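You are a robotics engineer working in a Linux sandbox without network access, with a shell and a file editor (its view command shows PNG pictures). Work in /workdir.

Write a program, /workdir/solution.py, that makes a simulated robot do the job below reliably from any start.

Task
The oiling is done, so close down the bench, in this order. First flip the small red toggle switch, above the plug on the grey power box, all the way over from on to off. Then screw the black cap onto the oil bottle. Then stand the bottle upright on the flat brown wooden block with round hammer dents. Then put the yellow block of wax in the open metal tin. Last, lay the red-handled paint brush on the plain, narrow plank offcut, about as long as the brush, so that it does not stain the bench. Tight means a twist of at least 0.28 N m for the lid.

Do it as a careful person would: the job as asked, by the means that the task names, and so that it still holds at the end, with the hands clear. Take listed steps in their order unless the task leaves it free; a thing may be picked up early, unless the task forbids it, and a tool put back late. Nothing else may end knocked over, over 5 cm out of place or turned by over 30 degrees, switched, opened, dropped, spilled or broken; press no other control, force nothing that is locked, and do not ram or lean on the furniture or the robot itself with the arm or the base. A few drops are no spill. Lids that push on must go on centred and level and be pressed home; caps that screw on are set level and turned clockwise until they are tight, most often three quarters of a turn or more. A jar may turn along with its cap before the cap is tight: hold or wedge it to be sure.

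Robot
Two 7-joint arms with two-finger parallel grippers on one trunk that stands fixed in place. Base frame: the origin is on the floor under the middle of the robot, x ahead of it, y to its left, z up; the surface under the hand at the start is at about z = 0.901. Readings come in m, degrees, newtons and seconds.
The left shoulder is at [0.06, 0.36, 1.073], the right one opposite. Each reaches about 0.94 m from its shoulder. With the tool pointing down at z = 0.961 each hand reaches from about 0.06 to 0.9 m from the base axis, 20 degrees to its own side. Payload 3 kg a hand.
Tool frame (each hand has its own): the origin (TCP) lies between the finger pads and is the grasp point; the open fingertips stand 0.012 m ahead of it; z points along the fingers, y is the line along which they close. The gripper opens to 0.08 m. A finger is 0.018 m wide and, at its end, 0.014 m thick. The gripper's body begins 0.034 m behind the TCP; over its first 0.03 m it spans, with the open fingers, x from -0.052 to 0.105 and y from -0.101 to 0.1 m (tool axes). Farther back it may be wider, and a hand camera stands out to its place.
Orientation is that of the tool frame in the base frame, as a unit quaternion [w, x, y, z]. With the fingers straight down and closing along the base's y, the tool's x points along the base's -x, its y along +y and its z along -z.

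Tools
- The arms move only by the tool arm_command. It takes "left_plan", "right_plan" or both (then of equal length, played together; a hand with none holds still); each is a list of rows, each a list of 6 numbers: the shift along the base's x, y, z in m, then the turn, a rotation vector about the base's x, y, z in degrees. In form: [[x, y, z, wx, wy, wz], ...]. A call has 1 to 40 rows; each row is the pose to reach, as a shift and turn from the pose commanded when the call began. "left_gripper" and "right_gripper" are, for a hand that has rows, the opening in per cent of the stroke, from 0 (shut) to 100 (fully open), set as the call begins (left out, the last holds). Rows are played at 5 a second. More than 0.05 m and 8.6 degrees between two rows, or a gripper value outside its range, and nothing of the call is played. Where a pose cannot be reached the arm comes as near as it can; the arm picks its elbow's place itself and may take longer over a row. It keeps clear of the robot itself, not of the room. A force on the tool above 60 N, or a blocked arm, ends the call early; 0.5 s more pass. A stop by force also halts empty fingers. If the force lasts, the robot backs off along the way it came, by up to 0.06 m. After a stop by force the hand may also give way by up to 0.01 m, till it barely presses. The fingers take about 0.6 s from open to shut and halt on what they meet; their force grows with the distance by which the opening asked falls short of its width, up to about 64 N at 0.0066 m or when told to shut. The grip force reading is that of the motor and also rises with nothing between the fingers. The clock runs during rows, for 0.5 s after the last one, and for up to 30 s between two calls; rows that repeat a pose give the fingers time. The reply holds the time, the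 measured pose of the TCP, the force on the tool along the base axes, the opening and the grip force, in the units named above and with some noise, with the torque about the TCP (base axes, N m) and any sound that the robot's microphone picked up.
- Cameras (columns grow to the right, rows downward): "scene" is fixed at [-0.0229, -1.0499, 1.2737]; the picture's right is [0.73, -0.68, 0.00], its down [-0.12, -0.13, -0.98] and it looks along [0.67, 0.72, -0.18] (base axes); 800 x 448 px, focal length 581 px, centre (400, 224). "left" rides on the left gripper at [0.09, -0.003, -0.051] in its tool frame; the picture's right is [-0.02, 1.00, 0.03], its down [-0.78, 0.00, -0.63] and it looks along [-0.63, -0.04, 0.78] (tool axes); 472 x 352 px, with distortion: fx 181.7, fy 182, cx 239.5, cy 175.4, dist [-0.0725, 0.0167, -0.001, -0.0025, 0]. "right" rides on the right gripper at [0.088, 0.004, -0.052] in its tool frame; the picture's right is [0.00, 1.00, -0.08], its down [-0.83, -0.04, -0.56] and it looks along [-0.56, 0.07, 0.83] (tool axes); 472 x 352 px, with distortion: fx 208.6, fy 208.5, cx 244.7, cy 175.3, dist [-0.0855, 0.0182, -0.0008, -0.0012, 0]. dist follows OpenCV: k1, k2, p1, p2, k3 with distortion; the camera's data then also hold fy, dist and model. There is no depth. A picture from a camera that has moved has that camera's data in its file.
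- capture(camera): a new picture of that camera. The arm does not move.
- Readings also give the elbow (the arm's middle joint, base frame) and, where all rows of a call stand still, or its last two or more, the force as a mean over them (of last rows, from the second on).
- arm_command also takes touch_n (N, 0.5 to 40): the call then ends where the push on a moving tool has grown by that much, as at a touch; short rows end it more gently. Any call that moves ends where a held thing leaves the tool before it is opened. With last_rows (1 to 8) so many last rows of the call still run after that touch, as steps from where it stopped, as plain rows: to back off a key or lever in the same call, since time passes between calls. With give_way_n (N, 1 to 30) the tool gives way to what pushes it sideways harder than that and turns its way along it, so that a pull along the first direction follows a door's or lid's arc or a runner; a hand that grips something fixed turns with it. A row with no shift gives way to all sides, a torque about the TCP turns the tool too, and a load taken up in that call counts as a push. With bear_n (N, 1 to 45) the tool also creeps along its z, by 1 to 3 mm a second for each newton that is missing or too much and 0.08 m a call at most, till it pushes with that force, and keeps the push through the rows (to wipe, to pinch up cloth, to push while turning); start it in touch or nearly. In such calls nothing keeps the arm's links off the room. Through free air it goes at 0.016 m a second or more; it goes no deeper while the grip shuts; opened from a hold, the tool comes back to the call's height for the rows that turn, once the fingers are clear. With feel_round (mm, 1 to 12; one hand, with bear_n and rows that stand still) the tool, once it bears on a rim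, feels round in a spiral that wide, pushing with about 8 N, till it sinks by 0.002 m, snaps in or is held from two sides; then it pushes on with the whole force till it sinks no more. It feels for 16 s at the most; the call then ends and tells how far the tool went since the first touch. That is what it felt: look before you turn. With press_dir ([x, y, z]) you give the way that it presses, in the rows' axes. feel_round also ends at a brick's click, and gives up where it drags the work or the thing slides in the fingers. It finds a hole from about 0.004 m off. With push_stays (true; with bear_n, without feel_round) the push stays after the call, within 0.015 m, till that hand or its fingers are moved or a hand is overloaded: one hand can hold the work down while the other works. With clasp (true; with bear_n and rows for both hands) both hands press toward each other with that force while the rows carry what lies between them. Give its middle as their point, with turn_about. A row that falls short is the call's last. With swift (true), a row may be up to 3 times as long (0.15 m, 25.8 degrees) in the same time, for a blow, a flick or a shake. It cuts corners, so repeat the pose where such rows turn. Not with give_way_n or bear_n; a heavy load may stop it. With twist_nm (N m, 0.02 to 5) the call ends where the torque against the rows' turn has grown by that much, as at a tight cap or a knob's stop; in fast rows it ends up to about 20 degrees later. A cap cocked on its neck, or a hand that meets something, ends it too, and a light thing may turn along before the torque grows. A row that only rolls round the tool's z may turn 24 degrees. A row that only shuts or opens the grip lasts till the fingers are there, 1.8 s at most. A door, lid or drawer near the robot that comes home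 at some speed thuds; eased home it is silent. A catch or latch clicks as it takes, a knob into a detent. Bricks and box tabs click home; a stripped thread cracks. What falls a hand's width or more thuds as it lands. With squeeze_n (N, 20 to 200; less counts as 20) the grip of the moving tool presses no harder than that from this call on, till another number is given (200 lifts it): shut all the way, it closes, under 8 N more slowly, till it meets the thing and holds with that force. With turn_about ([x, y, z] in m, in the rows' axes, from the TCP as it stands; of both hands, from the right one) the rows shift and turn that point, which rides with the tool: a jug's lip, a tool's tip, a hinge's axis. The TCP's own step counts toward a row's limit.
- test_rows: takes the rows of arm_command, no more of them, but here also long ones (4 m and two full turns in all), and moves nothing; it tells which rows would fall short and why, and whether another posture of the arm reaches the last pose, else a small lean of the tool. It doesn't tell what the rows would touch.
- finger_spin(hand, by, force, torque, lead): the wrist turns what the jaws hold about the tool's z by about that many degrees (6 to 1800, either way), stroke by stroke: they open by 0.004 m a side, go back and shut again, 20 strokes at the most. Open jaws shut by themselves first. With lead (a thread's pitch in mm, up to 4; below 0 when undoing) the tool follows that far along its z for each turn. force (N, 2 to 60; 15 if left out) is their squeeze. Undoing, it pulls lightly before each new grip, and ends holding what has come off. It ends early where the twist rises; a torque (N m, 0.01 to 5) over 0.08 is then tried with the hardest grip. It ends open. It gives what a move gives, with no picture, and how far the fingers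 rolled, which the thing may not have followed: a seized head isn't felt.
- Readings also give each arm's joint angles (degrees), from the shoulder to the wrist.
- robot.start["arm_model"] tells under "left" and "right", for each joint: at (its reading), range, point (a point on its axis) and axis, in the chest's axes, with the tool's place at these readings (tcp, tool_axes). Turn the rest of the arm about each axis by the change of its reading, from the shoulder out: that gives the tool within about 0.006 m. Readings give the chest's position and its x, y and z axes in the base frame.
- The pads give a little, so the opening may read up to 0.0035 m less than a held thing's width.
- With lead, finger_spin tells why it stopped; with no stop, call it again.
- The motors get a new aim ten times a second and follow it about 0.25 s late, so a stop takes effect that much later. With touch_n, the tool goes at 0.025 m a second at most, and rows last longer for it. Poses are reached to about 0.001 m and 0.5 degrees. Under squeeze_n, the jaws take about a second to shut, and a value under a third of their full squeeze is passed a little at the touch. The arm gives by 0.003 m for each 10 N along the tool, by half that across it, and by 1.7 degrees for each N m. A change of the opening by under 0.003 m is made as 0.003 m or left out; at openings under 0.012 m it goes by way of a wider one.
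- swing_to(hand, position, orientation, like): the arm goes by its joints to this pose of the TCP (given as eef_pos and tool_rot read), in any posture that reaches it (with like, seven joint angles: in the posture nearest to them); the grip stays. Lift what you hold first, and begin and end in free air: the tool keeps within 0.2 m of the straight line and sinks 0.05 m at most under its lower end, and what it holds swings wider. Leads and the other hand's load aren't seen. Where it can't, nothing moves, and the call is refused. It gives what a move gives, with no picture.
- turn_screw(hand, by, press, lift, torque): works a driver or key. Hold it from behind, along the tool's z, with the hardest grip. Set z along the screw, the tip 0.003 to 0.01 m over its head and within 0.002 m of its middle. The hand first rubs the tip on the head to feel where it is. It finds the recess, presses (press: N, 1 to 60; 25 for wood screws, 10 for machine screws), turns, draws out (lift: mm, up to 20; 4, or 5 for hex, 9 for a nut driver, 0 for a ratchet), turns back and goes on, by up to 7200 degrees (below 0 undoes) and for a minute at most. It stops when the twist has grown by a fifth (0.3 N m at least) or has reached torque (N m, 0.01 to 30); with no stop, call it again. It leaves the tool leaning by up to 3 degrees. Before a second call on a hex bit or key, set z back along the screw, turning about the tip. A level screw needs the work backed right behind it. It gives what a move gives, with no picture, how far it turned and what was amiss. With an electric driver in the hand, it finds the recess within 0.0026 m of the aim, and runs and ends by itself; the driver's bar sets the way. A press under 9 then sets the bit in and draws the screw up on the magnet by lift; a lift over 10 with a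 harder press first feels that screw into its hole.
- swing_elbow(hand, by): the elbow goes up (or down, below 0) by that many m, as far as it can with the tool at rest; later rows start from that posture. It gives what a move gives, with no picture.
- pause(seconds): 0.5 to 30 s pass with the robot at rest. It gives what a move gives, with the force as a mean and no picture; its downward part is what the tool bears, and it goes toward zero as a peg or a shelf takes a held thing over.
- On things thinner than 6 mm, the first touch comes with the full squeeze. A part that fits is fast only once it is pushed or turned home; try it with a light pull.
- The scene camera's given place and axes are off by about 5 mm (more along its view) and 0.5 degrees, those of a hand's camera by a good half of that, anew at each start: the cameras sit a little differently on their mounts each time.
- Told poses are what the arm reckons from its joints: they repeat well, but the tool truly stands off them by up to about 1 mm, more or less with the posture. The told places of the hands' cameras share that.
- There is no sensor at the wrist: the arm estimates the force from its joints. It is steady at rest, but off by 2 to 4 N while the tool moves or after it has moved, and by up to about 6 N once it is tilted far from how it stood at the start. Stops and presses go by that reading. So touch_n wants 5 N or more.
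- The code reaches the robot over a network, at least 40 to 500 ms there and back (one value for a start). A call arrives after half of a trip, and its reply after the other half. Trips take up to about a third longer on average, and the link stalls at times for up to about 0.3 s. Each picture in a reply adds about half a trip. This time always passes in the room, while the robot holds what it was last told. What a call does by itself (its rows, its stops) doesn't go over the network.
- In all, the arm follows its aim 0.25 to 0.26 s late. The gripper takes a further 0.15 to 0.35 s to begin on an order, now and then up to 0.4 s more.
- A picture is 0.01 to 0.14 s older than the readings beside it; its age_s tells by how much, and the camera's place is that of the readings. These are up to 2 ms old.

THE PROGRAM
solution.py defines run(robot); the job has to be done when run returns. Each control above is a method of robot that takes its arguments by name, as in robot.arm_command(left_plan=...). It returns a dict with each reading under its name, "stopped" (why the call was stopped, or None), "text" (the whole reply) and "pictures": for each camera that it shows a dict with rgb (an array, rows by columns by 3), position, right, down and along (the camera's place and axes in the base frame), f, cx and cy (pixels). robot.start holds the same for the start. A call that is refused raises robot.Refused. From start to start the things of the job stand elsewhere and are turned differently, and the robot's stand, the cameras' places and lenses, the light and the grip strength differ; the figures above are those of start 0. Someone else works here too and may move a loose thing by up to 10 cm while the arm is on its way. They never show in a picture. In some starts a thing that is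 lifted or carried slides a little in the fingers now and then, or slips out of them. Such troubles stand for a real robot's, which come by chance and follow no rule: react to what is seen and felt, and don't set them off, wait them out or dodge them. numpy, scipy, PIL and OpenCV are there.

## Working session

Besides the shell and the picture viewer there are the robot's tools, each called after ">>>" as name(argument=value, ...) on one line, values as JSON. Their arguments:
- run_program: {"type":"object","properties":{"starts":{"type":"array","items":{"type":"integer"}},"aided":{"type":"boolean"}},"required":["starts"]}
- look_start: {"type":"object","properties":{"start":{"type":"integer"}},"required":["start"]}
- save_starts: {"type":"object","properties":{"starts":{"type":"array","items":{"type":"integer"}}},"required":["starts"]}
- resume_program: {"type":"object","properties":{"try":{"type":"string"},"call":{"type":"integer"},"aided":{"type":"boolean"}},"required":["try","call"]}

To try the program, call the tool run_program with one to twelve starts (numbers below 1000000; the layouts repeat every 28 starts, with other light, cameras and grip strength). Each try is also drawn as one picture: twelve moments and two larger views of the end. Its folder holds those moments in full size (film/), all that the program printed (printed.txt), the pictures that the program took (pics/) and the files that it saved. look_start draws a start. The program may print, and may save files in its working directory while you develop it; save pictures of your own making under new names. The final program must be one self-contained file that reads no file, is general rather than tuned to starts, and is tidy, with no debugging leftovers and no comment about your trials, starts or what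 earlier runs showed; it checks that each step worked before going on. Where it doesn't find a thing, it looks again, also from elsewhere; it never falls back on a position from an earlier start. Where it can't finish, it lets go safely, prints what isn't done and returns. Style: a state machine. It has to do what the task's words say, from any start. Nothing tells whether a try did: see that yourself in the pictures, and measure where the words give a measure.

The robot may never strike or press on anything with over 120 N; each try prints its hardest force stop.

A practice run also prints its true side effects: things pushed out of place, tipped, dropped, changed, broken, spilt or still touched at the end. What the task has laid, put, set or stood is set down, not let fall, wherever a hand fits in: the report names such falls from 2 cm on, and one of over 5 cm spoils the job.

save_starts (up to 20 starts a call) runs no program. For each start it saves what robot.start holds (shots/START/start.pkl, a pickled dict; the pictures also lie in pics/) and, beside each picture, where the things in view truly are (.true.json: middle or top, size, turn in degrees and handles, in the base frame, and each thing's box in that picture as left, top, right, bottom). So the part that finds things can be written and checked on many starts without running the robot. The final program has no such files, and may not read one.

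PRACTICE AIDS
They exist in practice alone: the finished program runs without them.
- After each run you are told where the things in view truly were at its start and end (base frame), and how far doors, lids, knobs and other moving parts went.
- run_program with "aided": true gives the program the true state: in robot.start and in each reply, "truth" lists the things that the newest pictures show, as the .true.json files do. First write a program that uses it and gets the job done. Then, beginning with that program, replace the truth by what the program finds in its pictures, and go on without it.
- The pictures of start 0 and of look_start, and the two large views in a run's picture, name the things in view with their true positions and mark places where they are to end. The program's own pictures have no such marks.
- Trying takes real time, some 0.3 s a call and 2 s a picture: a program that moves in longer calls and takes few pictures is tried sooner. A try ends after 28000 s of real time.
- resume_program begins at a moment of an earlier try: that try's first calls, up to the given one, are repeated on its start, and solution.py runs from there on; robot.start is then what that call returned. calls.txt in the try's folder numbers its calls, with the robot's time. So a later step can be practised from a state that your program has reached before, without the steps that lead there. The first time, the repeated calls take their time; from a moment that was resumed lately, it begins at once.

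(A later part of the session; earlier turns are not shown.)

```bash
cd /workdir && cat src/90_job.py
```

```text
# ----------------------------------------------------------------------------------- the job

LEVER_ON = rot([0, LEVER_THROW, 0])
SWIPE = -0.046 * LEVER_ON[:, 2]
TIGHT = 0.28                # N m, as the task asks
FIRM = 0.75                 # N m, enough for that with a dragging thread too
WRIST_GIVE = 1.7            # degrees for each N m: the holding wrist serves as a spring scale
TWIST_DOUBT = 0.12          # N m, by which that scale may be off
PITCH = 0.0028
STROKE, CREEP = 100, 40     # turn of the cap in one go, and at the most degree by degree
HANG = 0.055                # how high the bottle is lifted for the second hand to hold it
PRESS_DEPTH = 0.008         # aiming this much too low presses with about 20 N


class State(Enum):
    SURVEY = auto()
    SWITCH_OFF = auto()
    SEAT_CAP = auto()
    TIGHTEN_CAP = auto()
    STAND_BOTTLE = auto()
    STOW_WAX = auto()
    LAY_BRUSH = auto()
    RECOVER = auto()
    WITHDRAW = auto()
    END = auto()


STEPS = {State.SWITCH_OFF: "flip the switch to off",
         State.SEAT_CAP: "put the cap on the bottle",
         State.TIGHTEN_CAP: "screw the cap tight",
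         State.STAND_BOTTLE: "stand the bottle on the block",
         State.STOW_WAX: "put the wax in the tin",
         State.LAY_BRUSH: "lay the brush on the offcut"}
ATTEMPTS = 6


class Job:
    """The state machine: each state has a method of its name, which returns the next state."""

    def __init__(self, robot):
        readings = dict(robot.start)
        left, right = self.hands = [Hand(robot, readings, side) for side in ("left", "right")]
        left.other, right.other = right, left
        self.bench = Bench(robot, self.hands)
        self.handling = Handling(self.bench)
        self.todo = list(STEPS)
        self.setbacks = 0

    def run(self):
        state = State.SURVEY
        while state is not State.END:
            try:
                state = getattr(self, state.name.lower())()
            except (Setback, self.bench.robot.Refused) as trouble:
                print(f"{state.name}: {trouble}")
                state = self.after_setback()
        print("Not done: " + "; ".join(STEPS[step] for step in self.todo) if self.todo else "All done.")

    def after_setback(self):
        """Each step gets its attempts, and after them so does getting the hands clear."""
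        self.setbacks += 1
        if self.setbacks < ATTEMPTS and self.todo:
            return State.RECOVER
        return State.WITHDRAW if self.setbacks < 2 * ATTEMPTS else State.END

    def next_step(self):
        return self.todo[0] if self.todo else State.WITHDRAW

    def step_done(self):
        self.todo.pop(0)
        self.setbacks = 0
        return self.next_step()

    def survey(self):
        names = {"power box", "beam", "charger"} - set(self.bench.things)
        for step, errand in ((State.SEAT_CAP, CAP), (State.STAND_BOTTLE, BOTTLE),
                             (State.STOW_WAX, WAX), (State.LAY_BRUSH, BRUSH)):
            if step in self.todo:
                names |= {errand.thing, errand.goal}
        shapes = SHAPES if State.SEAT_CAP in self.todo else {**SHAPES, "bottle": CAPPED_BOTTLE}
        self.bench.survey({name: shape for name, shape in shapes.items() if name in names})
        return self.next_step()

    def switch_off(self):
        """Swipe across the lever's tip, so that the fingers run out freely when it snaps over."""
        reach = self.handling.home_in("power box", self.switch_reaches)
        hand, box = reach.hand, self.bench.things["power box"]
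        if hand.feel(reach.position):
            hand.shift(0.004 * unit(reach.lead))
        hand.shift(box.axes @ SWIPE, step=0.002, touch_n=40)
        hand.check(hand.move(at_height(reach.hover[0], hand.pose[0][2] + 0.002), step=0.015))
        hand.check(hand.move(*reach.hover))
        views = [self.bench.snap(hand)]
        if refine(replace(box, shape=SWITCHED_OFF), views).score <= refine(box, views).score:
            raise Setback("the switch is still on")
        return self.step_done()

    def switch_reaches(self):
        """The shut fingers just over the outer end of the lever, with room for the swipe."""
        bench, reaches, options = self.bench, [], []
        box, solids = bench.things["power box"], bench.solids()
        edge = box.point(LEVER_HEIGHT * UP + LEVER_ON @ [0.007 - LEVER_LENGTH, 0, 0.011])
        for aside, tilt in itertools.product((0, -12, 12, -24, 24), (48, 58, 68, 78)):
            axes = tool_axes(box.yaw + aside, tilt)
            reaches.append(Reach(edge - axes @ [0.009, 0, FINGERTIP], axes, box.axes @ [-0.048, 0, 0.014],
                                 abs(aside) / 20 + abs(tilt - 68) / 20))
        for hand in self.hands:
            for reach in hand.feasible(reaches, solids, bench.clutter, 0):
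                end, _ = hand.model.inverse(reach.position + box.axes @ SWIPE, reach.axes, reach.posture, 20)
                if hand.clearance(end, solids + bench.clutter, 0)[0] > ARM_MARGIN:
                    options.append(reach)
        return cheapest_first(options)

    def seat_cap(self):
        handling = self.handling
        handling.pick_up(CAP)
        if self.cap_is_upside_down(handling.carrier):
            handling.turn_over(CAP)
            handling.pick_up(CAP)
        hand, seat = handling.carrier, handling.carry(CAP).position[2]
        over_neck, slide = self.sight_neck(hand)
        self.tap_onto_neck(hand, at_height(over_neck, seat + slide))
        if slide:
            hand.grip(2 * CAP_RADIUS + CAP.slack)
            hand.move(at_height(hand.pose[0], seat))
        hand.grip(0, squeeze_n=BOTTLE.squeeze)
        turned = 0
        while turned < 290:
            turned += self.stroke(hand)
        self.lift_by_cap(hand)
        return self.step_done()

    def cap_is_upside_down(self, hand):
        """Its hollow looks far darker than its wall; its top does not."""
        view, cap = self.bench.snap(hand), hand.held
        near = heading((view.position - cap.position) @ cap.axes)
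        wall = [CAP_RADIUS * towards(near + angle) + CAP_HEIGHT / 2 * UP for angle in range(-40, 41, 5)]
        top, side = (np.median(view.sample(view.rgb, view.project(cap.point(points))))
                     for points in (ring(0.006, CAP_HEIGHT), wall))
        return top < 0.3 * side

    def lift_by_cap(self, hand):
        """The thread has caught if the bottle comes up with the cap."""
        standing = replace(self.bench.things["bottle"], position=at_height(hand.pose[0], self.bench.height))
        hanging = replace(standing, position=standing.position + HANG * UP)
        capped = replace(standing, shape=CAPPED_BOTTLE)
        cap, hand.load = hand.load, Load("bottle", capped, hand.load.grasp.between(capped, hand.pose))
        hand.check(hand.shift(HANG * UP, step=0.015))
        views = [self.bench.snap(hand)]
        if refine(standing, views).score > refine(hanging, views).score:
            hand.load = cap
            raise Setback("the cap's thread has not caught")
        self.bench.things["bottle"] = capped
        del self.bench.things["cap"]

    def sight_neck(self, hand):
        """Where the tool has the cap over the neck, and how far the cap has slid down.

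        The neck is seen from opposite sides, so that the errors of the two looks cancel."""
        first = self.bench.things["bottle"].position
        clockwise = hand.room_to_turn(True) > hand.room_to_turn(False)
        hand.check(hand.turn(min(hand.room_to_turn(clockwise), 170) * (1 if clockwise else -1)))
        views, cap = [self.bench.snap(hand)], hand.held
        if not self.bench.locate("bottle", views):
            raise Setback("the bottle is not under the cap")
        second = self.bench.things["bottle"].position
        if norm(first - second) > 0.009:
            raise Setback("the bottle has moved")
        slide = (cap.position - refine(cap, views, shifts=(2,)).position)[2]
        return (first + second) / 2 + hand.pose[0] - cap.position, slide * (slide > 0.003)

    @staticmethod
    def tap_onto_neck(hand, seat):
        """Let the cap down, each time at the likeliest spot not yet tried, until it slips on."""
        spots = seat + lattice(*[np.linspace(-0.005, 0.005, 26)] * 2, [0])
        chances, axes = np.exp(-(norm(spots - seat) / 0.002) ** 2), tool_axes(heading(-hand.pose[1][:, 0]))
        for _ in range(50):
            spot = spots[chances.argmax()]
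            above = seat[2] + BOTTLE_HEIGHT - CAP_SEAT + 0.0055
            hand.play([(at_height(point, above), axes) for point in (hand.pose[0], spot)])
            hand.feel(spot, beyond=0.004)
            if hand.pose[0][2] < seat[2] + 0.005:
                return
            chances *= 1 - 0.95 * np.exp(-(norm((spots - hand.pose[0])[:, :2]) / 0.0008) ** 2)
        raise Setback("the cap does not go on the neck")

    def stroke(self, hand):
        """Turn the cap, pressing the bottle on the bench, and grip anew; returns the angle turned."""
        angle = max(min(STROKE, hand.room_to_turn(True)), 0)
        rows = [[0, 0, -PRESS_DEPTH, 0, 0, -float(a)] for a in np.linspace(0, angle, 14)]
        hand.command(rows[:1] + rows + [[0, 0, -PITCH * angle / 360, 0, 0, -angle]])
        self.regrip(hand, STROKE)
        return angle

    @staticmethod
    def regrip(hand, angle):
        hand.grip(2 * CAP_RADIUS + CAP.slack)
        hand.turn(-min(angle, hand.room_to_turn(False)))
        hand.grip(0, squeeze_n=BOTTLE.squeeze)
        hand.check_load()

    def tighten_cap(self):
        if not self.handling.carrier:
            self.handling.pick_up(replace(BOTTLE, grasps=partial(bottle_grasps, tilts=(0,))))
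        hand = self.handling.carrier
        holder, reach = hand.other, self.bring_second_hand(hand)
        try:
            holder.check(holder.move(reach.position, step=0.015))
            holder.grip(0, squeeze_n=BOTTLE.squeeze)
            if abs(holder.opening - 2 * BOTTLE_RADIUS) > 0.008:
                raise Setback("the second hand did not get hold of the bottle")
            self.twist_home(hand)
        finally:
            holder.grip(FULL_OPENING)
            holder.move(*reach.hover)
        return self.step_done()

    def twist_home(self, hand):
        """Turn the cap till it resists, then bit by bit till it is firm or the pads slip on it."""
        relaxed = hand.other.pose[1]
        for _ in range(8):
            if hand.room_to_turn(True) < CREEP + 30:
                self.regrip(hand, STROKE)
            if not hand.turn(min(60, hand.room_to_turn(True) - CREEP), 2, twist_nm=TIGHT)["stopped"]:
                continue
            for _ in range(CREEP):
                hand.check(hand.turn(1))
                twist = -rotvec(hand.other.pose[1] @ relaxed.T)[2] / WRIST_GIVE
                if twist > FIRM:
                    break
            if twist > TIGHT + TWIST_DOUBT:
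                hand.turn(-1.5 * WRIST_GIVE * twist)
                return
        raise Setback("the cap does not get tight")

    def bring_second_hand(self, hand):
        """Take the other hand beside the hanging bottle, bringing the bottle nearer if need be."""
        holder, bench = hand.other, self.bench
        for _ in range(5):
            body, reaches = hand.held.point(0.082 * UP), []
            for aside, tilt in itertools.product(range(-45, 46, 15), (70, 80)):
                yaw = heading(body - holder.model.shoulder) + aside
                reaches.append(Reach(body - 0.004 * towards(yaw), tool_axes(yaw, tilt),
                                     0.01 * UP - 0.06 * towards(yaw), (80 - tilt) / 10))
            reaches = holder.feasible(reaches, bench.solids(), bench.clutter, FULL_OPENING)
            if reaches and reaches[0].cost < 2.5:
                break
            position, axes = hand.pose
            nearer = position + 0.015 * UP + 0.06 * unit(at_height(MIDWAY - position, 0))
            self.handling.travel([Reach(nearer, axes, np.zeros(3), 0, hand, hand.joints, hand.opening)])
        return self.handling.travel(reaches)

    def stand_bottle(self):
        return self.deliver(BOTTLE)

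    def stow_wax(self):
        return self.deliver(WAX)

    def lay_brush(self):
        return self.deliver(BRUSH)

    def deliver(self, errand):
        handling = self.handling
        hand = handling.carrier
        if hand and not handling.drops(hand, errand, hand.load.grasp):
            handling.put_back(hand)
        if not handling.carrier:
            if errand is WAX and self.has_arrived(errand):
                return self.step_done()
            handling.pick_up(errand)
        hand = handling.carrier
        handling.set_down(errand)
        hand.rise(0.05)
        handling.inspect(hand, errand.thing)
        if not self.has_arrived(errand):
            raise Setback(f"the {errand.thing} is not in its place")
        return self.step_done()

    def has_arrived(self, errand):
        thing, goal = self.bench.things[errand.thing], self.bench.things[errand.goal]
        askew = errand is BRUSH and abs(wrap(thing.yaw - goal.yaw, 180)) > 8
        return norm((thing.position - goal.position)[:2]) < 0.018 and not askew

    def recover(self):
        self.clear_hands()
        return State.SURVEY

    def withdraw(self):
        self.clear_hands()
        return State.END

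    def clear_hands(self):
        if self.handling.carrier:
            self.handling.carrier.rise(0.05)
            self.handling.put_back(self.handling.carrier)
        hemmed_in = [hand for hand in self.hands if not self.handling.park(hand)]
        if not all(map(self.handling.park, hemmed_in)):
            raise Setback("an arm has no free way out")


def run(robot):
    Job(robot).run()
```

```bash
cd /workdir && cat src/80_handling.py
```

```text
# ------------------------------------------------------------------- grasps and resting places

CAP_SEAT = 0.1585           # height of the cap's lower rim when it sits loose on the neck
LAST_GAP = 0.004            # places are planned this high; the rest of the way is felt


def pinch(point, axes, width, cost):
    """The grasp that has the ends of the pads on a point."""
    return Grasp(np.array(point) - 0.008 * axes[:, 2], axes, width, cost)


def cap_grasps(cap):
    return [pinch([0, 0, 0.007], tool_axes(0), 2 * CAP_RADIUS, 0)]


def slanting_grasps(thing):
    """Any way to get a small thing out of a tight spot."""
    (_, _, top, half), = thing.shape.solids
    return [pinch([0, 0, top - depth], tool_axes(yaw, tilt, roll), 2 * radius,
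                  abs(tilt) / 40 + abs(roll) / 10 - 200 * (depth - 0.008))
            for (yaw, radius), depth, tilt, roll in itertools.product(
                zip((0, 90), half[::-1]), (0.008, 0.004), (0, 8, 15, -25, -40, -55), (0, 10, -10))]


def bottle_grasps(bottle, tilts=(0, 20, 40, 60)):
    return [Grasp((CAPPED_HEIGHT - 0.004) * UP, tool_axes(0, tilt), 2 * CAP_RADIUS, tilt / 40)
            for tilt in tilts]


def wax_grasps(wax):
    """Near the end that will be uppermost in the tin, with the hand leaning that way."""
    (_, _, top, half), = wax.shape.solids
    return [pinch([half[0] - 0.014, 0, top - depth], tool_axes(yaw, tilt), 2 * half[1],
                  cost + abs(tilt) / 100)
            for (depth, cost), (yaw, tilt) in itertools.product(
                ((0.01, 0), (0.004, 1)), ((0, 0), (0, -12), (0, -25), (0, -40), (180, 0), (180, 12)))]


def brush_grasps(brush):
    """By the handle, as near the head as there is room for."""
    return [Grasp(np.array([x, 0, 0.0145 + 0.0003 * abs(roll) + 0.0001 * abs(tilt)]),
                  tool_axes(yaw, tilt, roll), width, cost + yaw / 120 + abs(tilt) / 40 + abs(roll) / 10)
            for (x, width, cost), yaw, (tilt, roll) in itertools.product(
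                ((-0.038, 0.022, 0), (-0.078, 0.03, 1)), (0, 180),
                ((0, 0), (0, 10), (0, -10), (-25, 0), (15, 0)))]


@dataclass
class Place:
    """A thing where it is to be let go; `lead` points to where it is let down from."""
    thing: Thing
    lead: np.ndarray
    cost: float = 0.0


def on_the_neck(cap, bottle):
    seated = replace(cap, position=bottle.point(CAP_SEAT * UP), axes=np.eye(3))
    return [Place(twin, 0.04 * UP) for twin in seated.twins()]


def on_the_block(bottle, block):
    standing = replace(bottle, position=block.point(BLOCK_SIZE * UP) + LAST_GAP * UP, axes=np.eye(3))
    return [Place(twin, 0.03 * UP) for twin in standing.twins()]


def in_the_tin(wax, tin):
    """It is too tight a fit to go in level: one end first, to the wall, as low as the fingers get."""
    (_, _, top, _), = wax.shape.solids
    places = []
    for pitch, roll, yaw, gap in itertools.product((55, 65), (0, 12, -12), range(0, 360, 10),
                                                   np.arange(0.004, 0.04, 0.006)):
        axes = rot(yaw * UP) @ rot([0, -pitch, 0]) @ rot([roll, 0, 0])
        foot = tin.point((TIN_FLOOR + gap) * UP) - at_height(axes[:, 2] * top / 2, 0) - 0.004 * towards(yaw)
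        foot[2] -= (wax.shape.outline[:, :3] @ axes[2]).min()
        places.append(Place(replace(wax, position=foot, axes=axes), 0.07 * UP + 0.012 * towards(yaw),
                            110 * gap + (pitch - 55 + abs(roll)) / 15))
    return places


def on_the_offcut(thing, offcut, along=0.0):
    turns = (0, 180) if thing.shape is SHAPES["brush"] else range(0, 360, 15)
    return [Place(replace(thing, position=offcut.point([along, 0, OFFCUT_SIZE[2]]) + gaps * LAST_GAP * UP,
                          axes=offcut.axes @ rot(turn * UP)), 0.06 * UP, 2 * (gaps - 1))
            for turn in turns for gaps in (1, 3)]


@dataclass
class Errand:
    """A thing to be taken to another, and how it may be held and set down."""
    thing: str
    goal: str
    grasps: callable
    places: callable
    squeeze: float
    deeper: float = 0.0     # how far under the planned grasp the fingers feel for the bench
    slack: float = 0.012    # how much the fingers open to let go
    beyond: float = 0.016   # how far under the planned place it is felt for
    early: float = 0.008    # how far over it a touch still counts as arriving


CAP = Errand("cap", "bottle", cap_grasps, on_the_neck, 40)
BOTTLE = Errand("bottle", "block", bottle_grasps, on_the_block, 200)
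WAX = Errand("wax", "tin", wax_grasps, in_the_tin, 30, slack=0.003, beyond=0.0, early=0.02)
BRUSH = Errand("brush", "offcut", brush_grasps, on_the_offcut, 50, deeper=0.009)


# ---------------------------------------------------------------------------------- handling

PICK_HOVER = 0.07
DETOUR_COST = 1.2
DRAG = 0.03
# Further looks at a thing: aside, back and up.
SIDESTEPS = ((0, 0, 0), (0.09, 0, 0.03), (-0.09, 0, 0.03), (0, 0.08, 0.05), (0, 0, 0.13), (0.12, 0.04, 0.13))


class Handling:
    """Going places, looking at things, picking them up and setting them down."""

    def __init__(self, bench):
        self.bench, self.hands = bench, bench.hands
        self.fumbled = None

    @property
    def carrier(self):
        return next((hand for hand in self.hands if hand.load), None)

    def try_travel(self, reaches, make_room=True):
        """Go to where the approach begins, for the best of the reaches that has a free way."""
        heights = self.bench.height + np.array([0, 0.11, 0.17, 0.235, 0.30, 0.37])
        for planner in (Hand.way_by_rows, Hand.way_by_swing, Hand.way_by_rows):
            for reach in reaches[:8]:
                hand = reach.hand
                if make_room and not hand.other.load:
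                    self.park(hand.other)
                way = planner(hand, reach, self.bench.solids() + self.bench.clutter, heights)
                if way and hand.go(way, None if hand.load else reach.opening):
                    return reach
                if way and planner is Hand.way_by_rows:
                    break
        return None

    def travel(self, reaches):
        """The same, but an empty hand with no way from where it is sets out afresh."""
        reach = self.try_travel(reaches)
        if not reach and reaches and not reaches[0].hand.load and self.park(reaches[0].hand):
            reach = self.try_travel(reaches)
        if not reach:
            raise Setback("there is no free way to the work")
        return reach

    def park(self, hand):
        """Go aside, where the shoulder can untwist on the spot; returns whether the hand is there."""
        spot = hand.model.shoulder + 0.535 * towards(-55 * hand.model.mirror) + 0.265 * UP
        if norm(hand.pose[0] - spot) > 0.02:
            reaches = hand.feasible([Reach(spot, FINGERS_DOWN, np.zeros(3))], [], [], FULL_OPENING)
            if not self.try_travel(reaches, make_room=False):
                return False
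            turn, _, twist, *rest = hand.joints
            if abs(twist) > 60:
                hand.swing(spot, FINGERS_DOWN, np.array([wrap(turn + twist), 0, 0, *rest]))
        return True

    def inspect(self, hand, name):
        """Find a thing under the hand; if it is hidden or seems moved, from other sides too."""
        (position, axes), bench, views = hand.pose, self.bench, []
        outward = axes[:, 1] * np.copysign(1, axes[:, 1] @ bench.things["power box"].axes @ [1, 1, 0])
        ways = np.array([outward, np.cross(UP, axes[:, 1]), UP])
        for sidestep in SIDESTEPS:
            if any(sidestep):
                spot = Reach(*hand.model.drawn_in(position + sidestep @ ways, axes), np.zeros(3))
                if not self.try_travel(hand.feasible([spot], bench.solids(), bench.clutter, hand.opening)):
                    continue
            views.append(bench.snap(hand))
            if hand.load:
                self.follow_slide(hand, views[-1])
                views[-1].hide(hand.held)
            if bench.locate(name, views):
                return
        raise Setback(f"the {name} is not where it was")

    @staticmethod
    def follow_slide(hand, view):
        """Update the grasp from how the load sits between the fingers."""
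        if hand.load.origin.shape.period:
            seen = refine(hand.held, [view], shifts=(0, 2), turns=(1,))
            if seen.score > seen.shape.least:
                hand.load.grasp = hand.load.grasp.between(seen, hand.pose)

    def home_in(self, name, plan):
        """Travel and look in turn until the thing is seen where it was expected."""
        reach = self.travel(plan())
        for _ in range(4):
            expected = self.bench.things[name].position
            self.inspect(reach.hand, name)
            reach = self.travel(plan())
            if norm(self.bench.things[name].position - expected) < 0.008:
                return reach
        raise Setback(f"the {name} does not stay put")

    def picks(self, hand, name, grasp):
        reaches = [Reach(*grasp.tool_pose(twin), PICK_HOVER * UP) for twin in self.bench.things[name].twins()]
        options = []
        for slack, cost in ((0.022, 0), (0.014, 0.5), (0.009, 2)):
            found = hand.feasible(reaches, self.bench.solids(name), self.bench.clutter,
                                  min(grasp.width + slack, FULL_OPENING))
            options += [replace(reach, cost=reach.cost + cost) for reach in found]
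        return cheapest_first(options)

    def drops(self, hand, errand, grasp):
        places = errand.places(self.bench.things[errand.thing], self.bench.things[errand.goal])
        reaches = [Reach(*grasp.tool_pose(place.thing), place.lead, place.cost) for place in places]
        return hand.feasible(reaches, self.bench.solids(errand.thing), self.bench.clutter,
                             grasp.width + errand.slack)

    def choose_grasp(self, errand):
        """The cost, the hand and the grasp that suit both ends of an errand best."""
        best = np.inf, None, None
        grasps = cheapest_first(errand.grasps(self.bench.things[errand.thing]))
        for grasp, hand in itertools.product(grasps, self.hands):
            picks = self.picks(hand, errand.thing, grasp) if grasp.cost < best[0] else []
            if picks and grasp.cost + picks[0].cost < best[0]:
                for drop in self.drops(hand, errand, grasp)[:1]:
                    if grasp.cost + picks[0].cost + drop.cost < best[0]:
                        best = grasp.cost + picks[0].cost + drop.cost, hand, grasp
        return best

    def pick_up(self, errand):
        """Take the errand's thing in a hand, first getting it into the open if need be."""
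        name = errand.thing
        _, hand, grasp = self.choose_grasp(errand)
        tightness = self.picks(hand, name, grasp)[0].cost if hand else np.inf
        if tightness > DETOUR_COST and name in ("cap", "wax") and name != self.fumbled:
            detour = self.detour(errand)
            cost, first_hand, first_grasp = self.choose_grasp(detour)
            if cost + DETOUR_COST < tightness:
                self.seize(first_hand, detour, first_grasp)
                self.set_down(detour)
                _, hand, grasp = self.choose_grasp(errand)
        if name != "bottle" and (name == self.fumbled or not hand):
            self.drag_free(name)
            _, hand, grasp = self.choose_grasp(errand)
        if not hand:
            raise Setback(f"no hand can take the {name} to the {errand.goal}")
        self.seize(hand, errand, grasp)

    def drag_free(self, name):
        """Press the shut fingers on a thing and draw it to where there is more room."""
        bench, solids = self.bench, self.bench.solids(name)

        def presses():
            spot = bench.things[name].solids()[0].top + LAST_GAP * UP
            turns = [tool_axes(yaw, tilt) for yaw in range(0, 360, 15) for tilt in (0, 15, -30)]
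            reaches = [Reach(spot - FINGERTIP * axes[:, 2], axes, PICK_HOVER * UP, 2 * abs(axes[2, 0]))
                       for axes in turns]
            return cheapest_first(reach for hand in self.hands
                                  for reach in hand.feasible(reaches, solids, bench.clutter, 0))

        self.fumbled = None
        reach = self.home_in(name, presses)
        hand, thing = reach.hand, bench.things[name]
        way = max((DRAG * towards(angle) for angle in range(0, 360, 15)),
                  key=lambda way: min(solid.distance(thing.solids()[0].top + way) for solid in solids))
        if hand.feel(reach.position, beyond=0.012):
            position, axes = hand.pose
            hand.play([(position - 0.004 * UP + share * way, axes) for share in np.linspace(0, 1, 8)])
            thing.position = thing.position + way / 2
        hand.check(hand.shift(PICK_HOVER * UP))
        self.inspect(hand, name)

    def turn_over(self, errand):
        """Let the other hand take the load from the opposite side and lay it down."""
        giver, bench = self.carrier, self.bench
        taker, load = giver.other, giver.load
        (_, _, top, _), = load.origin.shape.solids
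        wide = load.grasp.width + 0.022
        meeting, facing = at_height(MIDWAY, bench.height + 0.36), tool_axes(90 * giver.model.mirror, 90)
        self.travel(giver.feasible([Reach(meeting, facing @ rot(roll * UP), np.zeros(3))
                                    for roll in range(0, 360, 45)], bench.solids(), bench.clutter, wide))
        position, axes = giver.pose
        reaches = [Reach(position + (2 * load.grasp.position[2] - top) * axes[:, 2],
                         axes @ FINGERS_DOWN @ rot(roll * UP), 0.06 * axes[:, 2]) for roll in (-90, 90)]
        reach = self.travel(taker.feasible(reaches, bench.solids(), bench.clutter, wide))
        taker.check(taker.move(reach.position, step=0.01))
        taker.grip(0, squeeze_n=errand.squeeze)
        if abs(taker.opening - load.grasp.width) < 0.009:
            giver.load, taker.load = None, load
        empty = self.carrier.other
        empty.grip(wide)
        empty.check(empty.shift(-0.08 * empty.pose[1][:, 2], step=0.02))
        if empty is taker:
            raise Setback(f"the second hand did not get hold of the {load.name}")
        self.put_back(taker)

    def detour(self, errand):
        """The errand of laying the thing on the half of the offcut that is far from the bottle."""
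        offcut, bottle = self.bench.things["offcut"], self.bench.things["bottle"]
        along = np.copysign(0.05, (offcut.position - bottle.position) @ offcut.axes[:, 0])
        places = partial(on_the_offcut, along=along)
        return Errand(errand.thing, "offcut", slanting_grasps, places, errand.squeeze)

    def seize(self, hand, errand, grasp):
        name = errand.thing
        reach = self.home_in(name, lambda: self.picks(hand, name, grasp))
        self.fumbled = name
        if hand.feel(reach.position, errand.deeper) and hand.pose[0][2] > reach.position[2] + 0.004:
            hand.move(*reach.hover)
            raise Setback(f"the fingers met something over the {name}")
        self.bench.handled.add(name)
        hand.grip(0, squeeze_n=errand.squeeze)
        if abs(hand.opening - grasp.width) > 0.009:
            hand.grip(max(reach.opening, hand.opening + 0.005))
            hand.move(*reach.hover)
            raise Setback(f"the fingers did not close on the {name}")
        thing = min(self.bench.things[name].twins(),
                    key=lambda twin: np.linalg.norm(grasp.tool_pose(twin)[1] - reach.axes))
        hand.load, self.fumbled = Load(name, thing, grasp.between(thing, hand.pose)), None
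        hand.check(hand.move(*reach.hover, step=0.02))

    def carry(self, errand):
        """Take the load over its goal; returns the reach at which it rests there."""
        hand = self.carrier
        return self.home_in(errand.goal, lambda: self.drops(hand, errand, hand.load.grasp))

    def set_down(self, errand):
        hand = self.carrier
        reach = self.carry(errand)
        touched = hand.feel(reach.position, errand.beyond)
        if hand.pose[0][2] > reach.position[2] + errand.early or (errand.beyond and not touched):
            raise Setback(f"the {errand.thing} does not come to rest at the {errand.goal}")
        self.let_go(hand, errand.slack, reach.lead)

    def let_go(self, hand, slack, lead):
        held = hand.held
        self.bench.things[hand.load.name] = replace(held, axes=rot(held.yaw * UP))
        hand.load = None
        hand.grip(hand.opening + slack + 0.002)
        hand.shift(lead, step=0.015)

    def put_back(self, hand):
        """Set the load down where it was taken from or, with no way there, on a bare spot."""
        bench, load = self.bench, hand.load
        room = norm(load.origin.shape.outline[:, :2]).max() + 0.015
        for spot in [load.origin.position, *bench.bare_spots(room)[:12]]:
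            place = replace(load.origin, position=spot + LAST_GAP * UP)
            reaches = [Reach(*load.grasp.tool_pose(twin), 0.05 * UP) for twin in place.twins()]
            reaches = hand.feasible(reaches, bench.solids(), bench.clutter, hand.opening + 0.005)
            reach = self.try_travel(reaches)
            if reach and hand.feel(reach.position, beyond=0.045):
                self.let_go(hand, 0.005, reach.lead)
                return
        raise Setback(f"there is nowhere to put the {load.name} down")
```

```bash
cd /workdir && cat src/60_hand.py src/70_bench.py
```

```text
# ------------------------------------------------------------------------------------ motion

TOUCH = 7.0
ARM_MARGIN = 0.008


@dataclass(eq=False)
class Grasp:
    """The tool's pose in a thing's own frame, and the thing's width between the pads."""
    position: np.ndarray
    axes: np.ndarray
    width: float
    cost: float = 0.0

    def tool_pose(self, thing):
        return thing.point(self.position), thing.axes @ self.axes

    def between(self, thing, pose):
        """The grasp with which a tool at this pose holds the thing."""
        return replace(self, position=(pose[0] - thing.position) @ thing.axes, axes=thing.axes.T @ pose[1])


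@dataclass(eq=False)
class Load:
    """A thing in a hand, and where it was taken from."""
    name: str
    origin: Thing
    grasp: Grasp


@dataclass(eq=False)
class Reach:
    """A pose to work at; `lead` points from there to where the straight approach begins."""
    position: np.ndarray
    axes: np.ndarray
    lead: np.ndarray
    cost: float = 0.0
    hand: "Hand" = None
    posture: np.ndarray = None
    opening: float = None

    @property
    def hover(self):
        return self.position + self.lead, self.axes


def cheapest_first(options):
    return sorted(options, key=lambda option: option.cost)


class Hand:
    """One arm with its gripper and camera: plain moves, and planned ways round obstacles."""

    def __init__(self, robot, readings, side):
        self.robot, self.readings, self.side = robot, readings, side
        self.model = ArmModel(robot.start, side)
        self.other = None
        self.load = None
        self.caution = {}       # after a knock, ways are followed by touch
        self.mount = np.zeros(6)

    @property
    def pose(self):
        return tool_pose(self.readings, self.side)

    @property
    def joints(self):
        return np.array(self.readings[self.side + "_joint angles"])

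    @property
    def opening(self):
        return self.readings[self.side + "_opening"]

    @property
    def twist(self):
        return self.readings[self.side + "_moment"][2]

    @property
    def held(self):
        """The load where it is now."""
        position, axes = self.pose
        axes = axes @ self.load.grasp.axes.T
        return replace(self.load.origin, position=position - axes @ self.load.grasp.position, axes=axes)

    def call(self, control, **arguments):
        reply = getattr(self.robot, control)(**arguments)
        self.readings.update(reply)
        return reply

    def rows(self, poses):
        position, axes = self.pose
        return [np.r_[p - position, rotvec(r @ axes.T)].tolist() for p, r in poses]

    def command(self, rows, opening=None, **options):
        if opening is not None:
            options[self.side + "_gripper"] = float(np.clip(100 * opening / FULL_OPENING, 0, 100))
        return self.call("arm_command", **{self.side + "_plan": rows}, **options)

    def play(self, poses, opening=None, **options):
        """Go through the poses, in calls that each turn less than half a turn."""
        while True:
            rows = list(itertools.takewhile(lambda row: norm(row[3:]) < 170, self.rows(poses[:40])))
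            reply = self.command(rows, opening, **options)
            poses = poses[len(rows):]
            if reply["stopped"] or not poses:
                return reply

    def move(self, position, axes=None, step=0.03, opening=None, **options):
        end = position, self.pose[1] if axes is None else axes
        return self.play(line(self.pose, end, step), opening, **options)

    def shift(self, offset, **options):
        return self.move(self.pose[0] + offset, **options)

    def grip(self, opening, **options):
        return self.command([[0.0] * 6], opening, **options)

    def feel(self, position, beyond=0.0):
        """Move gently to a position and `beyond` it; returns whether a touch ended the move."""
        start, axes = self.pose
        way = unit(position - start)
        near = position - way * min(0.008, norm(position - start)), axes
        poses = line(self.pose, near, 0.01) + line(near, (position + way * beyond, axes), 0.002)
        touched = bool(self.play(poses, touch_n=TOUCH)["stopped"])
        self.check_load()
        return touched

    def spheres(self, opening):
        """The gripper and its load as spheres in the tool frame."""
        spheres = [self.model.body, self.model.finger_spheres(opening)]
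        if self.load:
            grasp = self.load.grasp
            points = self.load.origin.shape.outline[::5, :3]
            points = (np.vstack([points, points * [1, 1, 0]]) - grasp.position) @ grasp.axes
            spheres.append(np.column_stack([points, np.full(len(points), 0.003)]))
        return np.vstack(spheres)

    def hull(self):
        spheres = np.vstack([self.model.body, self.model.finger_spheres(self.opening)])
        centres, radii = self.model.hull(self.joints, spheres)
        return centres[0], radii

    def clearance(self, joints, solids, opening):
        return least_gaps(*self.model.hull(joints, self.spheres(opening)), solids)

    def arm_clearance(self, joints, solids):
        return least_gaps(*self.model.hull(joints, np.zeros((0, 4))), solids)

    def roomy(self, reaches, solids, clutter, opening):
        """The reaches with room for the gripper all along their approach, dearer where it is tight.

        The fingers may enter the clutter."""
        fingers, body = self.model.finger_spheres(opening), self.model.body
        kept, gaps = np.arange(len(reaches)), np.ones((2, len(reaches)))
        positions, axes, leads = (np.array([getattr(reach, key) for reach in reaches])
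                                  for key in ("position", "axes", "lead"))
        near = [solid for solid in solids if solid.distance(positions).min() < 0.25]
        for share in (0, 0.2, 0.5, 1):
            origins = (positions + share * leads)[kept, None]
            for row, spheres, obstacles in zip(gaps, (fingers, body), (near, near + clutter)):
                centres = origins + spheres[:, :3] @ axes[kept].mT
                row[kept] = np.minimum(row[kept], least_gaps(centres, spheres[:, 3], obstacles))
            kept = np.flatnonzero((gaps[0] > 0.0005) & (gaps[1] > 0.003))
        costs = 2 * ramp(gaps[0], 0.006, 0) ** 2 + 4 * ramp(gaps[1], 0.015, 0) ** 2
        return [replace(reaches[i], cost=reaches[i].cost + costs[i]) for i in kept]

    def shortlist(self, reaches):
        """The cheapest reaches within the arm's span that differ clearly in the tool's turn."""
        options, chosen, now = [], [], self.pose[1]
        for reach in reaches:
            stretch = self.model.wrist_reach(*reach.hover) - EASY_WRIST_REACH
            if stretch < 0.02:
                effort = ramp(stretch, -0.02, 0.02) + 0.03 * np.sqrt(norm(rotvec(reach.axes @ now.T)))
                options.append(replace(reach, cost=reach.cost + effort))
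        for option in cheapest_first(options):
            if len(chosen) < 24 and all(np.linalg.norm(option.axes - other.axes) > 0.3 for other in chosen):
                chosen.append(option)
        return chosen

    def feasible(self, reaches, solids, clutter, opening):
        """The best of the reaches that this hand can make, fully costed."""
        model, reaches = self.model, self.shortlist(self.roomy(reaches, solids, clutter, opening))
        index, postures = model.postures([reach.hover for reach in reaches])
        if not len(index):
            return []
        positions, axes, costs = (np.array([getattr(reaches[i], key) for i in index])
                                  for key in ("position", "axes", "cost"))
        working, miss = model.inverse(positions, axes, postures, 20)
        arm_gaps = self.arm_clearance(working, solids + clutter)
        costs = (costs + np.maximum(model.strain(postures), model.strain(working))
                 + 4 * ramp(arm_gaps, 0.05, 0) ** 2)
        best = {index[k]: replace(reaches[index[k]], cost=costs[k], hand=self, posture=postures[k],
                                  opening=opening)
                for k in np.argsort(-costs) if miss[k] < 5e-4 and arm_gaps[k] > ARM_MARGIN}
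        return cheapest_first(best.values())

    def gap_to_other(self, joints):
        centres, radii = self.model.hull(joints, self.model.body[self.model.body[:, 3] > 0.004])
        others, other_radii = self.other.hull()
        squares = (centres ** 2).sum(-1)[..., None] + (others ** 2).sum(-1) - 2 * centres @ others.T
        return (np.sqrt(np.abs(squares)) - radii[:, None] - other_radii).min(axis=(1, 2))

    def is_free(self, joints, solids, opening, margin=0.02):
        """Whether a way keeps the margin from each obstacle, or near its ends what they have."""
        centres, radii = self.model.hull(joints, self.spheres(opening))
        gaps = np.array([self.gap_to_other(joints) - 0.01]
                        + [least_gaps(centres, radii, [solid]) for solid in solids])
        travelled = np.r_[0, np.cumsum(norm(np.diff(self.model.forward(joints)[0], axis=0)))]
        allowed = np.minimum(gaps[:, :1] + 0.2 * np.maximum(travelled - 0.08, 0),
                             gaps[:, -1:] + 0.2 * np.maximum(travelled[-1] - travelled - 0.08, 0))
        return bool(np.all(gaps >= np.minimum(margin, allowed - 0.001 - 0.3 * np.maximum(allowed, 0))))

    def way_by_rows(self, reach, solids, heights):
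        """The lowest free way up, across and down from whose end the reach can be made."""
        start, goal, opening, model = self.pose, reach.hover, reach.opening, self.model
        approach = line(goal, (reach.position, reach.axes))
        for long_way, height in itertools.product((False, True), heights):
            over = [model.drawn_in(at_height(p, height), r) if height > p[2] + 0.005 else (p, r)
                    for p, r in (start, goal)]
            across = line(*over, long_way=long_way)
            if max(model.wrist_reach(*pose) for pose in over) < EASY_WRIST_REACH + 0.002:
                across = [model.drawn_in(*pose) for pose in across]
            corners = [start, over[0], *across, goal]
            poses = [pose for a, b in zip(corners, corners[1:])
                     if norm(a[0] - b[0]) + np.abs(a[1] - b[1]).max() > 1e-5
                     for pose in line(a, b, 0.045, 8.3)] or [goal]
            joints = model.follow(self.joints, poses + approach)
            if (joints is not None and self.arm_clearance(joints[-1], solids)[0] > ARM_MARGIN
                    and self.is_free(np.vstack([self.joints, joints[:len(poses)]]), solids, opening)):
                return [("rows", poses)]
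        return None

    def way_by_swing(self, reach, solids, heights):
        """Up, by the joints into the posture that the reach needs, and down."""
        start, goal, opening, model = self.pose, reach.hover, reach.opening, self.model
        for height in heights:
            over = [model.drawn_in(at_height(p, max(height, p[2])), r) for p, r in (start, goal)]
            rise = model.follow(self.joints, line(start, over[0]))
            fall = model.follow(reach.posture, line(goal, over[1]))
            if rise is None or fall is None:
                continue
            swing = np.linspace(rise[-1], fall[-1], 30)
            joints = np.vstack([self.joints, rise, swing, fall[::-1], reach.posture])
            if self.clearance(swing, solids, opening).min() > 0.05 and self.is_free(joints, solids, opening):
                return [("rows", line(start, over[0])), ("swing", (*over[1], fall[-1])),
                        ("rows", line(over[1], goal))]
        return None

    def go(self, way, opening=None):
        """Follow a way and end it with the elbow up; returns whether the hand got there."""
        for kind, leg in way:
            if kind == "rows":
                self.check(self.play(leg, opening, **self.caution))
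            elif not self.swing(*leg):
                return False
        if abs(self.joints[1]) > 5 and abs(self.joints[2]) > 30:
            with suppress(self.robot.Refused):
                self.call("swing_elbow", hand=self.side, by=0.3)
        (position, axes), (goal, goal_axes) = self.pose, way[-1][1][-1]
        return norm(goal - position) < 0.006 and norm(rotvec(goal_axes @ axes.T)) < 3

    def swing(self, position, axes, posture):
        """Go by the joints; returns whether the robot agreed to."""
        orientation = Rotation.from_matrix(axes).as_quat(scalar_first=True)
        try:
            self.check(self.call("swing_to", hand=self.side, position=position.tolist(),
                                 orientation=orientation.tolist(), like=posture.tolist()))
        except self.robot.Refused:
            return False
        return True

    def check_load(self):
        if "left the tool" in (self.readings.get("stopped") or ""):
            self.call("pause", seconds=1)
        if self.load and self.opening < self.load.grasp.width / 3:
            name, self.load = self.load.name, None
            raise Setback(f"the {name} slipped out of the fingers")

    def check(self, reply):
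        """Make sure that a move ran to its end and that the load is still there."""
        self.check_load()
        if reply["stopped"]:
            self.caution = {"touch_n": 3 * TOUCH}
            raise Setback(f"the {self.side} arm was stopped: {reply['stopped']}")

    def rise(self, height):
        """Go straight up, then inwards as far as the arm's reach demands."""
        position, axes = self.pose
        self.check(self.move(*self.model.drawn_in(position + height * UP, axes)))

    def room_to_turn(self, clockwise):
        """How far the wrist can still turn the downward tool, as seen from above."""
        rising = (self.model.forward(self.joints)[3][0, 6, 2] < 0) == clockwise
        return self.model.high[6] - self.joints[6] if rising else self.joints[6] - self.model.low[6]

    def turn(self, angle, step=20.0, opening=None, **options):
        """Turn about the vertical, clockwise as seen from above."""
        angles = np.linspace(0, -angle, int(np.ceil(max(abs(angle) / step, 1))) + 1)[1:]
        return self.command([[0, 0, 0, 0, 0, float(a)] for a in angles], opening, **options)


# --------------------------------------------------------------------------------- the bench

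CLUTTER_HEIGHT = 0.027      # pegs, chips and tools that lie about and are not looked for
MIDWAY = np.array([0.42, 0.0, 0.0])     # where both hands work at ease
LANDMARKS = ("power box", "beam", "bottle", "charger", "tin")
SUPPORTS = ("block", "offcut", "charger")

# Viewpoints of both hands: x, sideways shift, z, yaw, tilt.
SURVEYS = (((0.38, 0, 1.28, 0, -12), (0.50, 0.09, 1.25, -55, 0), (0.52, 0, 1.27, 0, -15),
            (0.50, -0.09, 1.25, 55, 0), (0.61, 0, 1.25, 0, 15)),
           ((0.48, -0.2, 1.26, -35, 15), (0.36, -0.22, 1.25, -20, -15), (0.45, 0, 1.27, 0, 25),
            (0.38, 0.2, 1.25, 20, -15), (0.50, 0.18, 1.26, 25, 15)))


class Bench:
    """What is known of the bench: its height and where the things are."""

    def __init__(self, robot, hands):
        self.robot, self.hands = robot, hands
        self.middle = np.clip(np.mean([hand.pose[0][1] for hand in hands]), -0.25, 0.25)
        self.height = None
        self.first_views = []
        self.things = {}
        self.handled = set()

    def solids(self, *without):
        without += tuple(hand.load.name for hand in self.hands if hand.load)
        return [solid for name, thing in self.things.items() if name not in without
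                for solid in thing.solids()]

    @property
    def clutter(self):
        return [Solid((self.height + CLUTTER_HEIGHT) * UP, (3.0,))]

    def bare_spots(self, room):
        """Spots between two things, and so surely on the bench, with that much room; handiest first."""
        spots = [at_height(a.position + share * (b.position - a.position), self.height)
                 for a, b in itertools.combinations(self.things.values(), 2) for share in (0.3, 0.5, 0.7)]
        spots = [spot for spot in spots if min(solid.distance(spot) for solid in self.solids()) > room]
        return sorted(spots, key=lambda spot: norm(spot - MIDWAY))

    def snap(self, hand):
        picture = self.robot.capture(camera=hand.side)["pictures"][hand.side]
        spheres, radii = map(np.concatenate, zip(*(each.hull() for each in self.hands)))
        return View(picture, hand.mount, spheres, radii)

    def sweep(self, viewpoints):
        """Lead both cameras over the bench, side by side."""
        views = []
        for x, shift, z, yaw, tilt in viewpoints:
            plans = {}
            for hand in self.hands:
                position = np.array([x, self.middle + shift - 0.2 * hand.model.mirror, z])
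                goal = hand.model.drawn_in(position, tool_axes(yaw, tilt))
                plans[hand.side + "_plan"] = hand.rows(line(hand.pose, goal))
            count = max(map(len, plans.values())) + 1
            self.hands[0].call("arm_command", **{key: rows + rows[-1:] * (count - len(rows))
                                                 for key, rows in plans.items()})
            views += [self.snap(hand) for hand in self.hands]
        return views

    def survey(self, shapes):
        """Find the given things anywhere on the bench, from further viewpoints if need be."""
        centre = np.array([0.65, self.middle, 0])
        views, missing = [self.snap(hand) for hand in self.hands], dict(shapes)
        for name in missing:
            self.things.pop(name, None)
        for viewpoints in SURVEYS:
            views += self.sweep(viewpoints)
            if self.height is None:
                mounts = [hand.mount for hand in self.hands]
                self.height = calibrate(views, mounts, Grid(centre, 0.55, 0.002))
                self.first_views = list(views)
            for name, shape in list(missing.items()):
                areas = [(at_height(centre, self.height), 0.62)]
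                if name in self.handled:
                    areas += [(self.things[support].solids()[0].top, 0.12)
                              for support in SUPPORTS if support in self.things]
                fits = [fit for form, area in itertools.product((shape, *shape.tumbled), areas)
                        for fit in search(form, views, *area, self.screens(name))]
                if self.accept(name, fits, views):
                    del missing[name]
            if not missing:
                return
        raise Setback("not found: " + ", ".join(missing))

    def screens(self, name):
        """The tall solids, which may hide the named thing."""
        return self.solids(name, *(other for other in self.things if other not in LANDMARKS))

    def locate(self, name, views):
        """Update a thing from close views; that it has been moved is believed of three or more."""
        known, screens = self.things[name], self.screens(name)
        fits = [refine(known, views + (self.first_views if name == "power box" else []), screens)]
        fits += [fit for fit in search(known.shape, views, known.position, 0.13, screens)
                 if fit.score > fits[0].score + 0.05]
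        best = max(fits, key=lambda fit: fit.score)
        if np.any([view.shows(best.outline) for view in views], axis=0).mean() < 0.55:
            fits = []
        if len(views) < 3 and norm(best.position - known.position) > 0.012:
            fits = []
        return self.accept(name, fits, views)

    def accept(self, name, fits, views):
        """Take the best of the fits as the thing's place, if it is good enough."""
        fits = [fit for fit in fits if fit.score > fit.shape.least]
        if name == "wax" and self.wax_in_tin(views):
            fits = [Thing(SHAPES[name], self.things["tin"].point(TIN_FLOOR * UP), np.eye(3))]
        if fits:
            best = self.things[name] = max(fits, key=lambda fit: fit.score)
            if len(best.shape.scales) > 1:
                best.shape = replace(best.shape, scales=(best.scale,))
        return bool(fits)

    def wax_in_tin(self, views):
        """In there it shows no outline, only its colour through the tin's mouth."""
        if "tin" not in self.things or "wax" not in self.handled:
            return False
        mouth = self.things["tin"].point(np.vstack([ring(r, TIN_HEIGHT) for r in (0.012, 0.022, 0.03)]))
        return any(np.mean(view.sample(view.colours["yellow"] * view.clear, view.project(mouth))
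                           * in_sight(mouth, view.position, self.screens("tin"))) > 0.12 for view in views)
```

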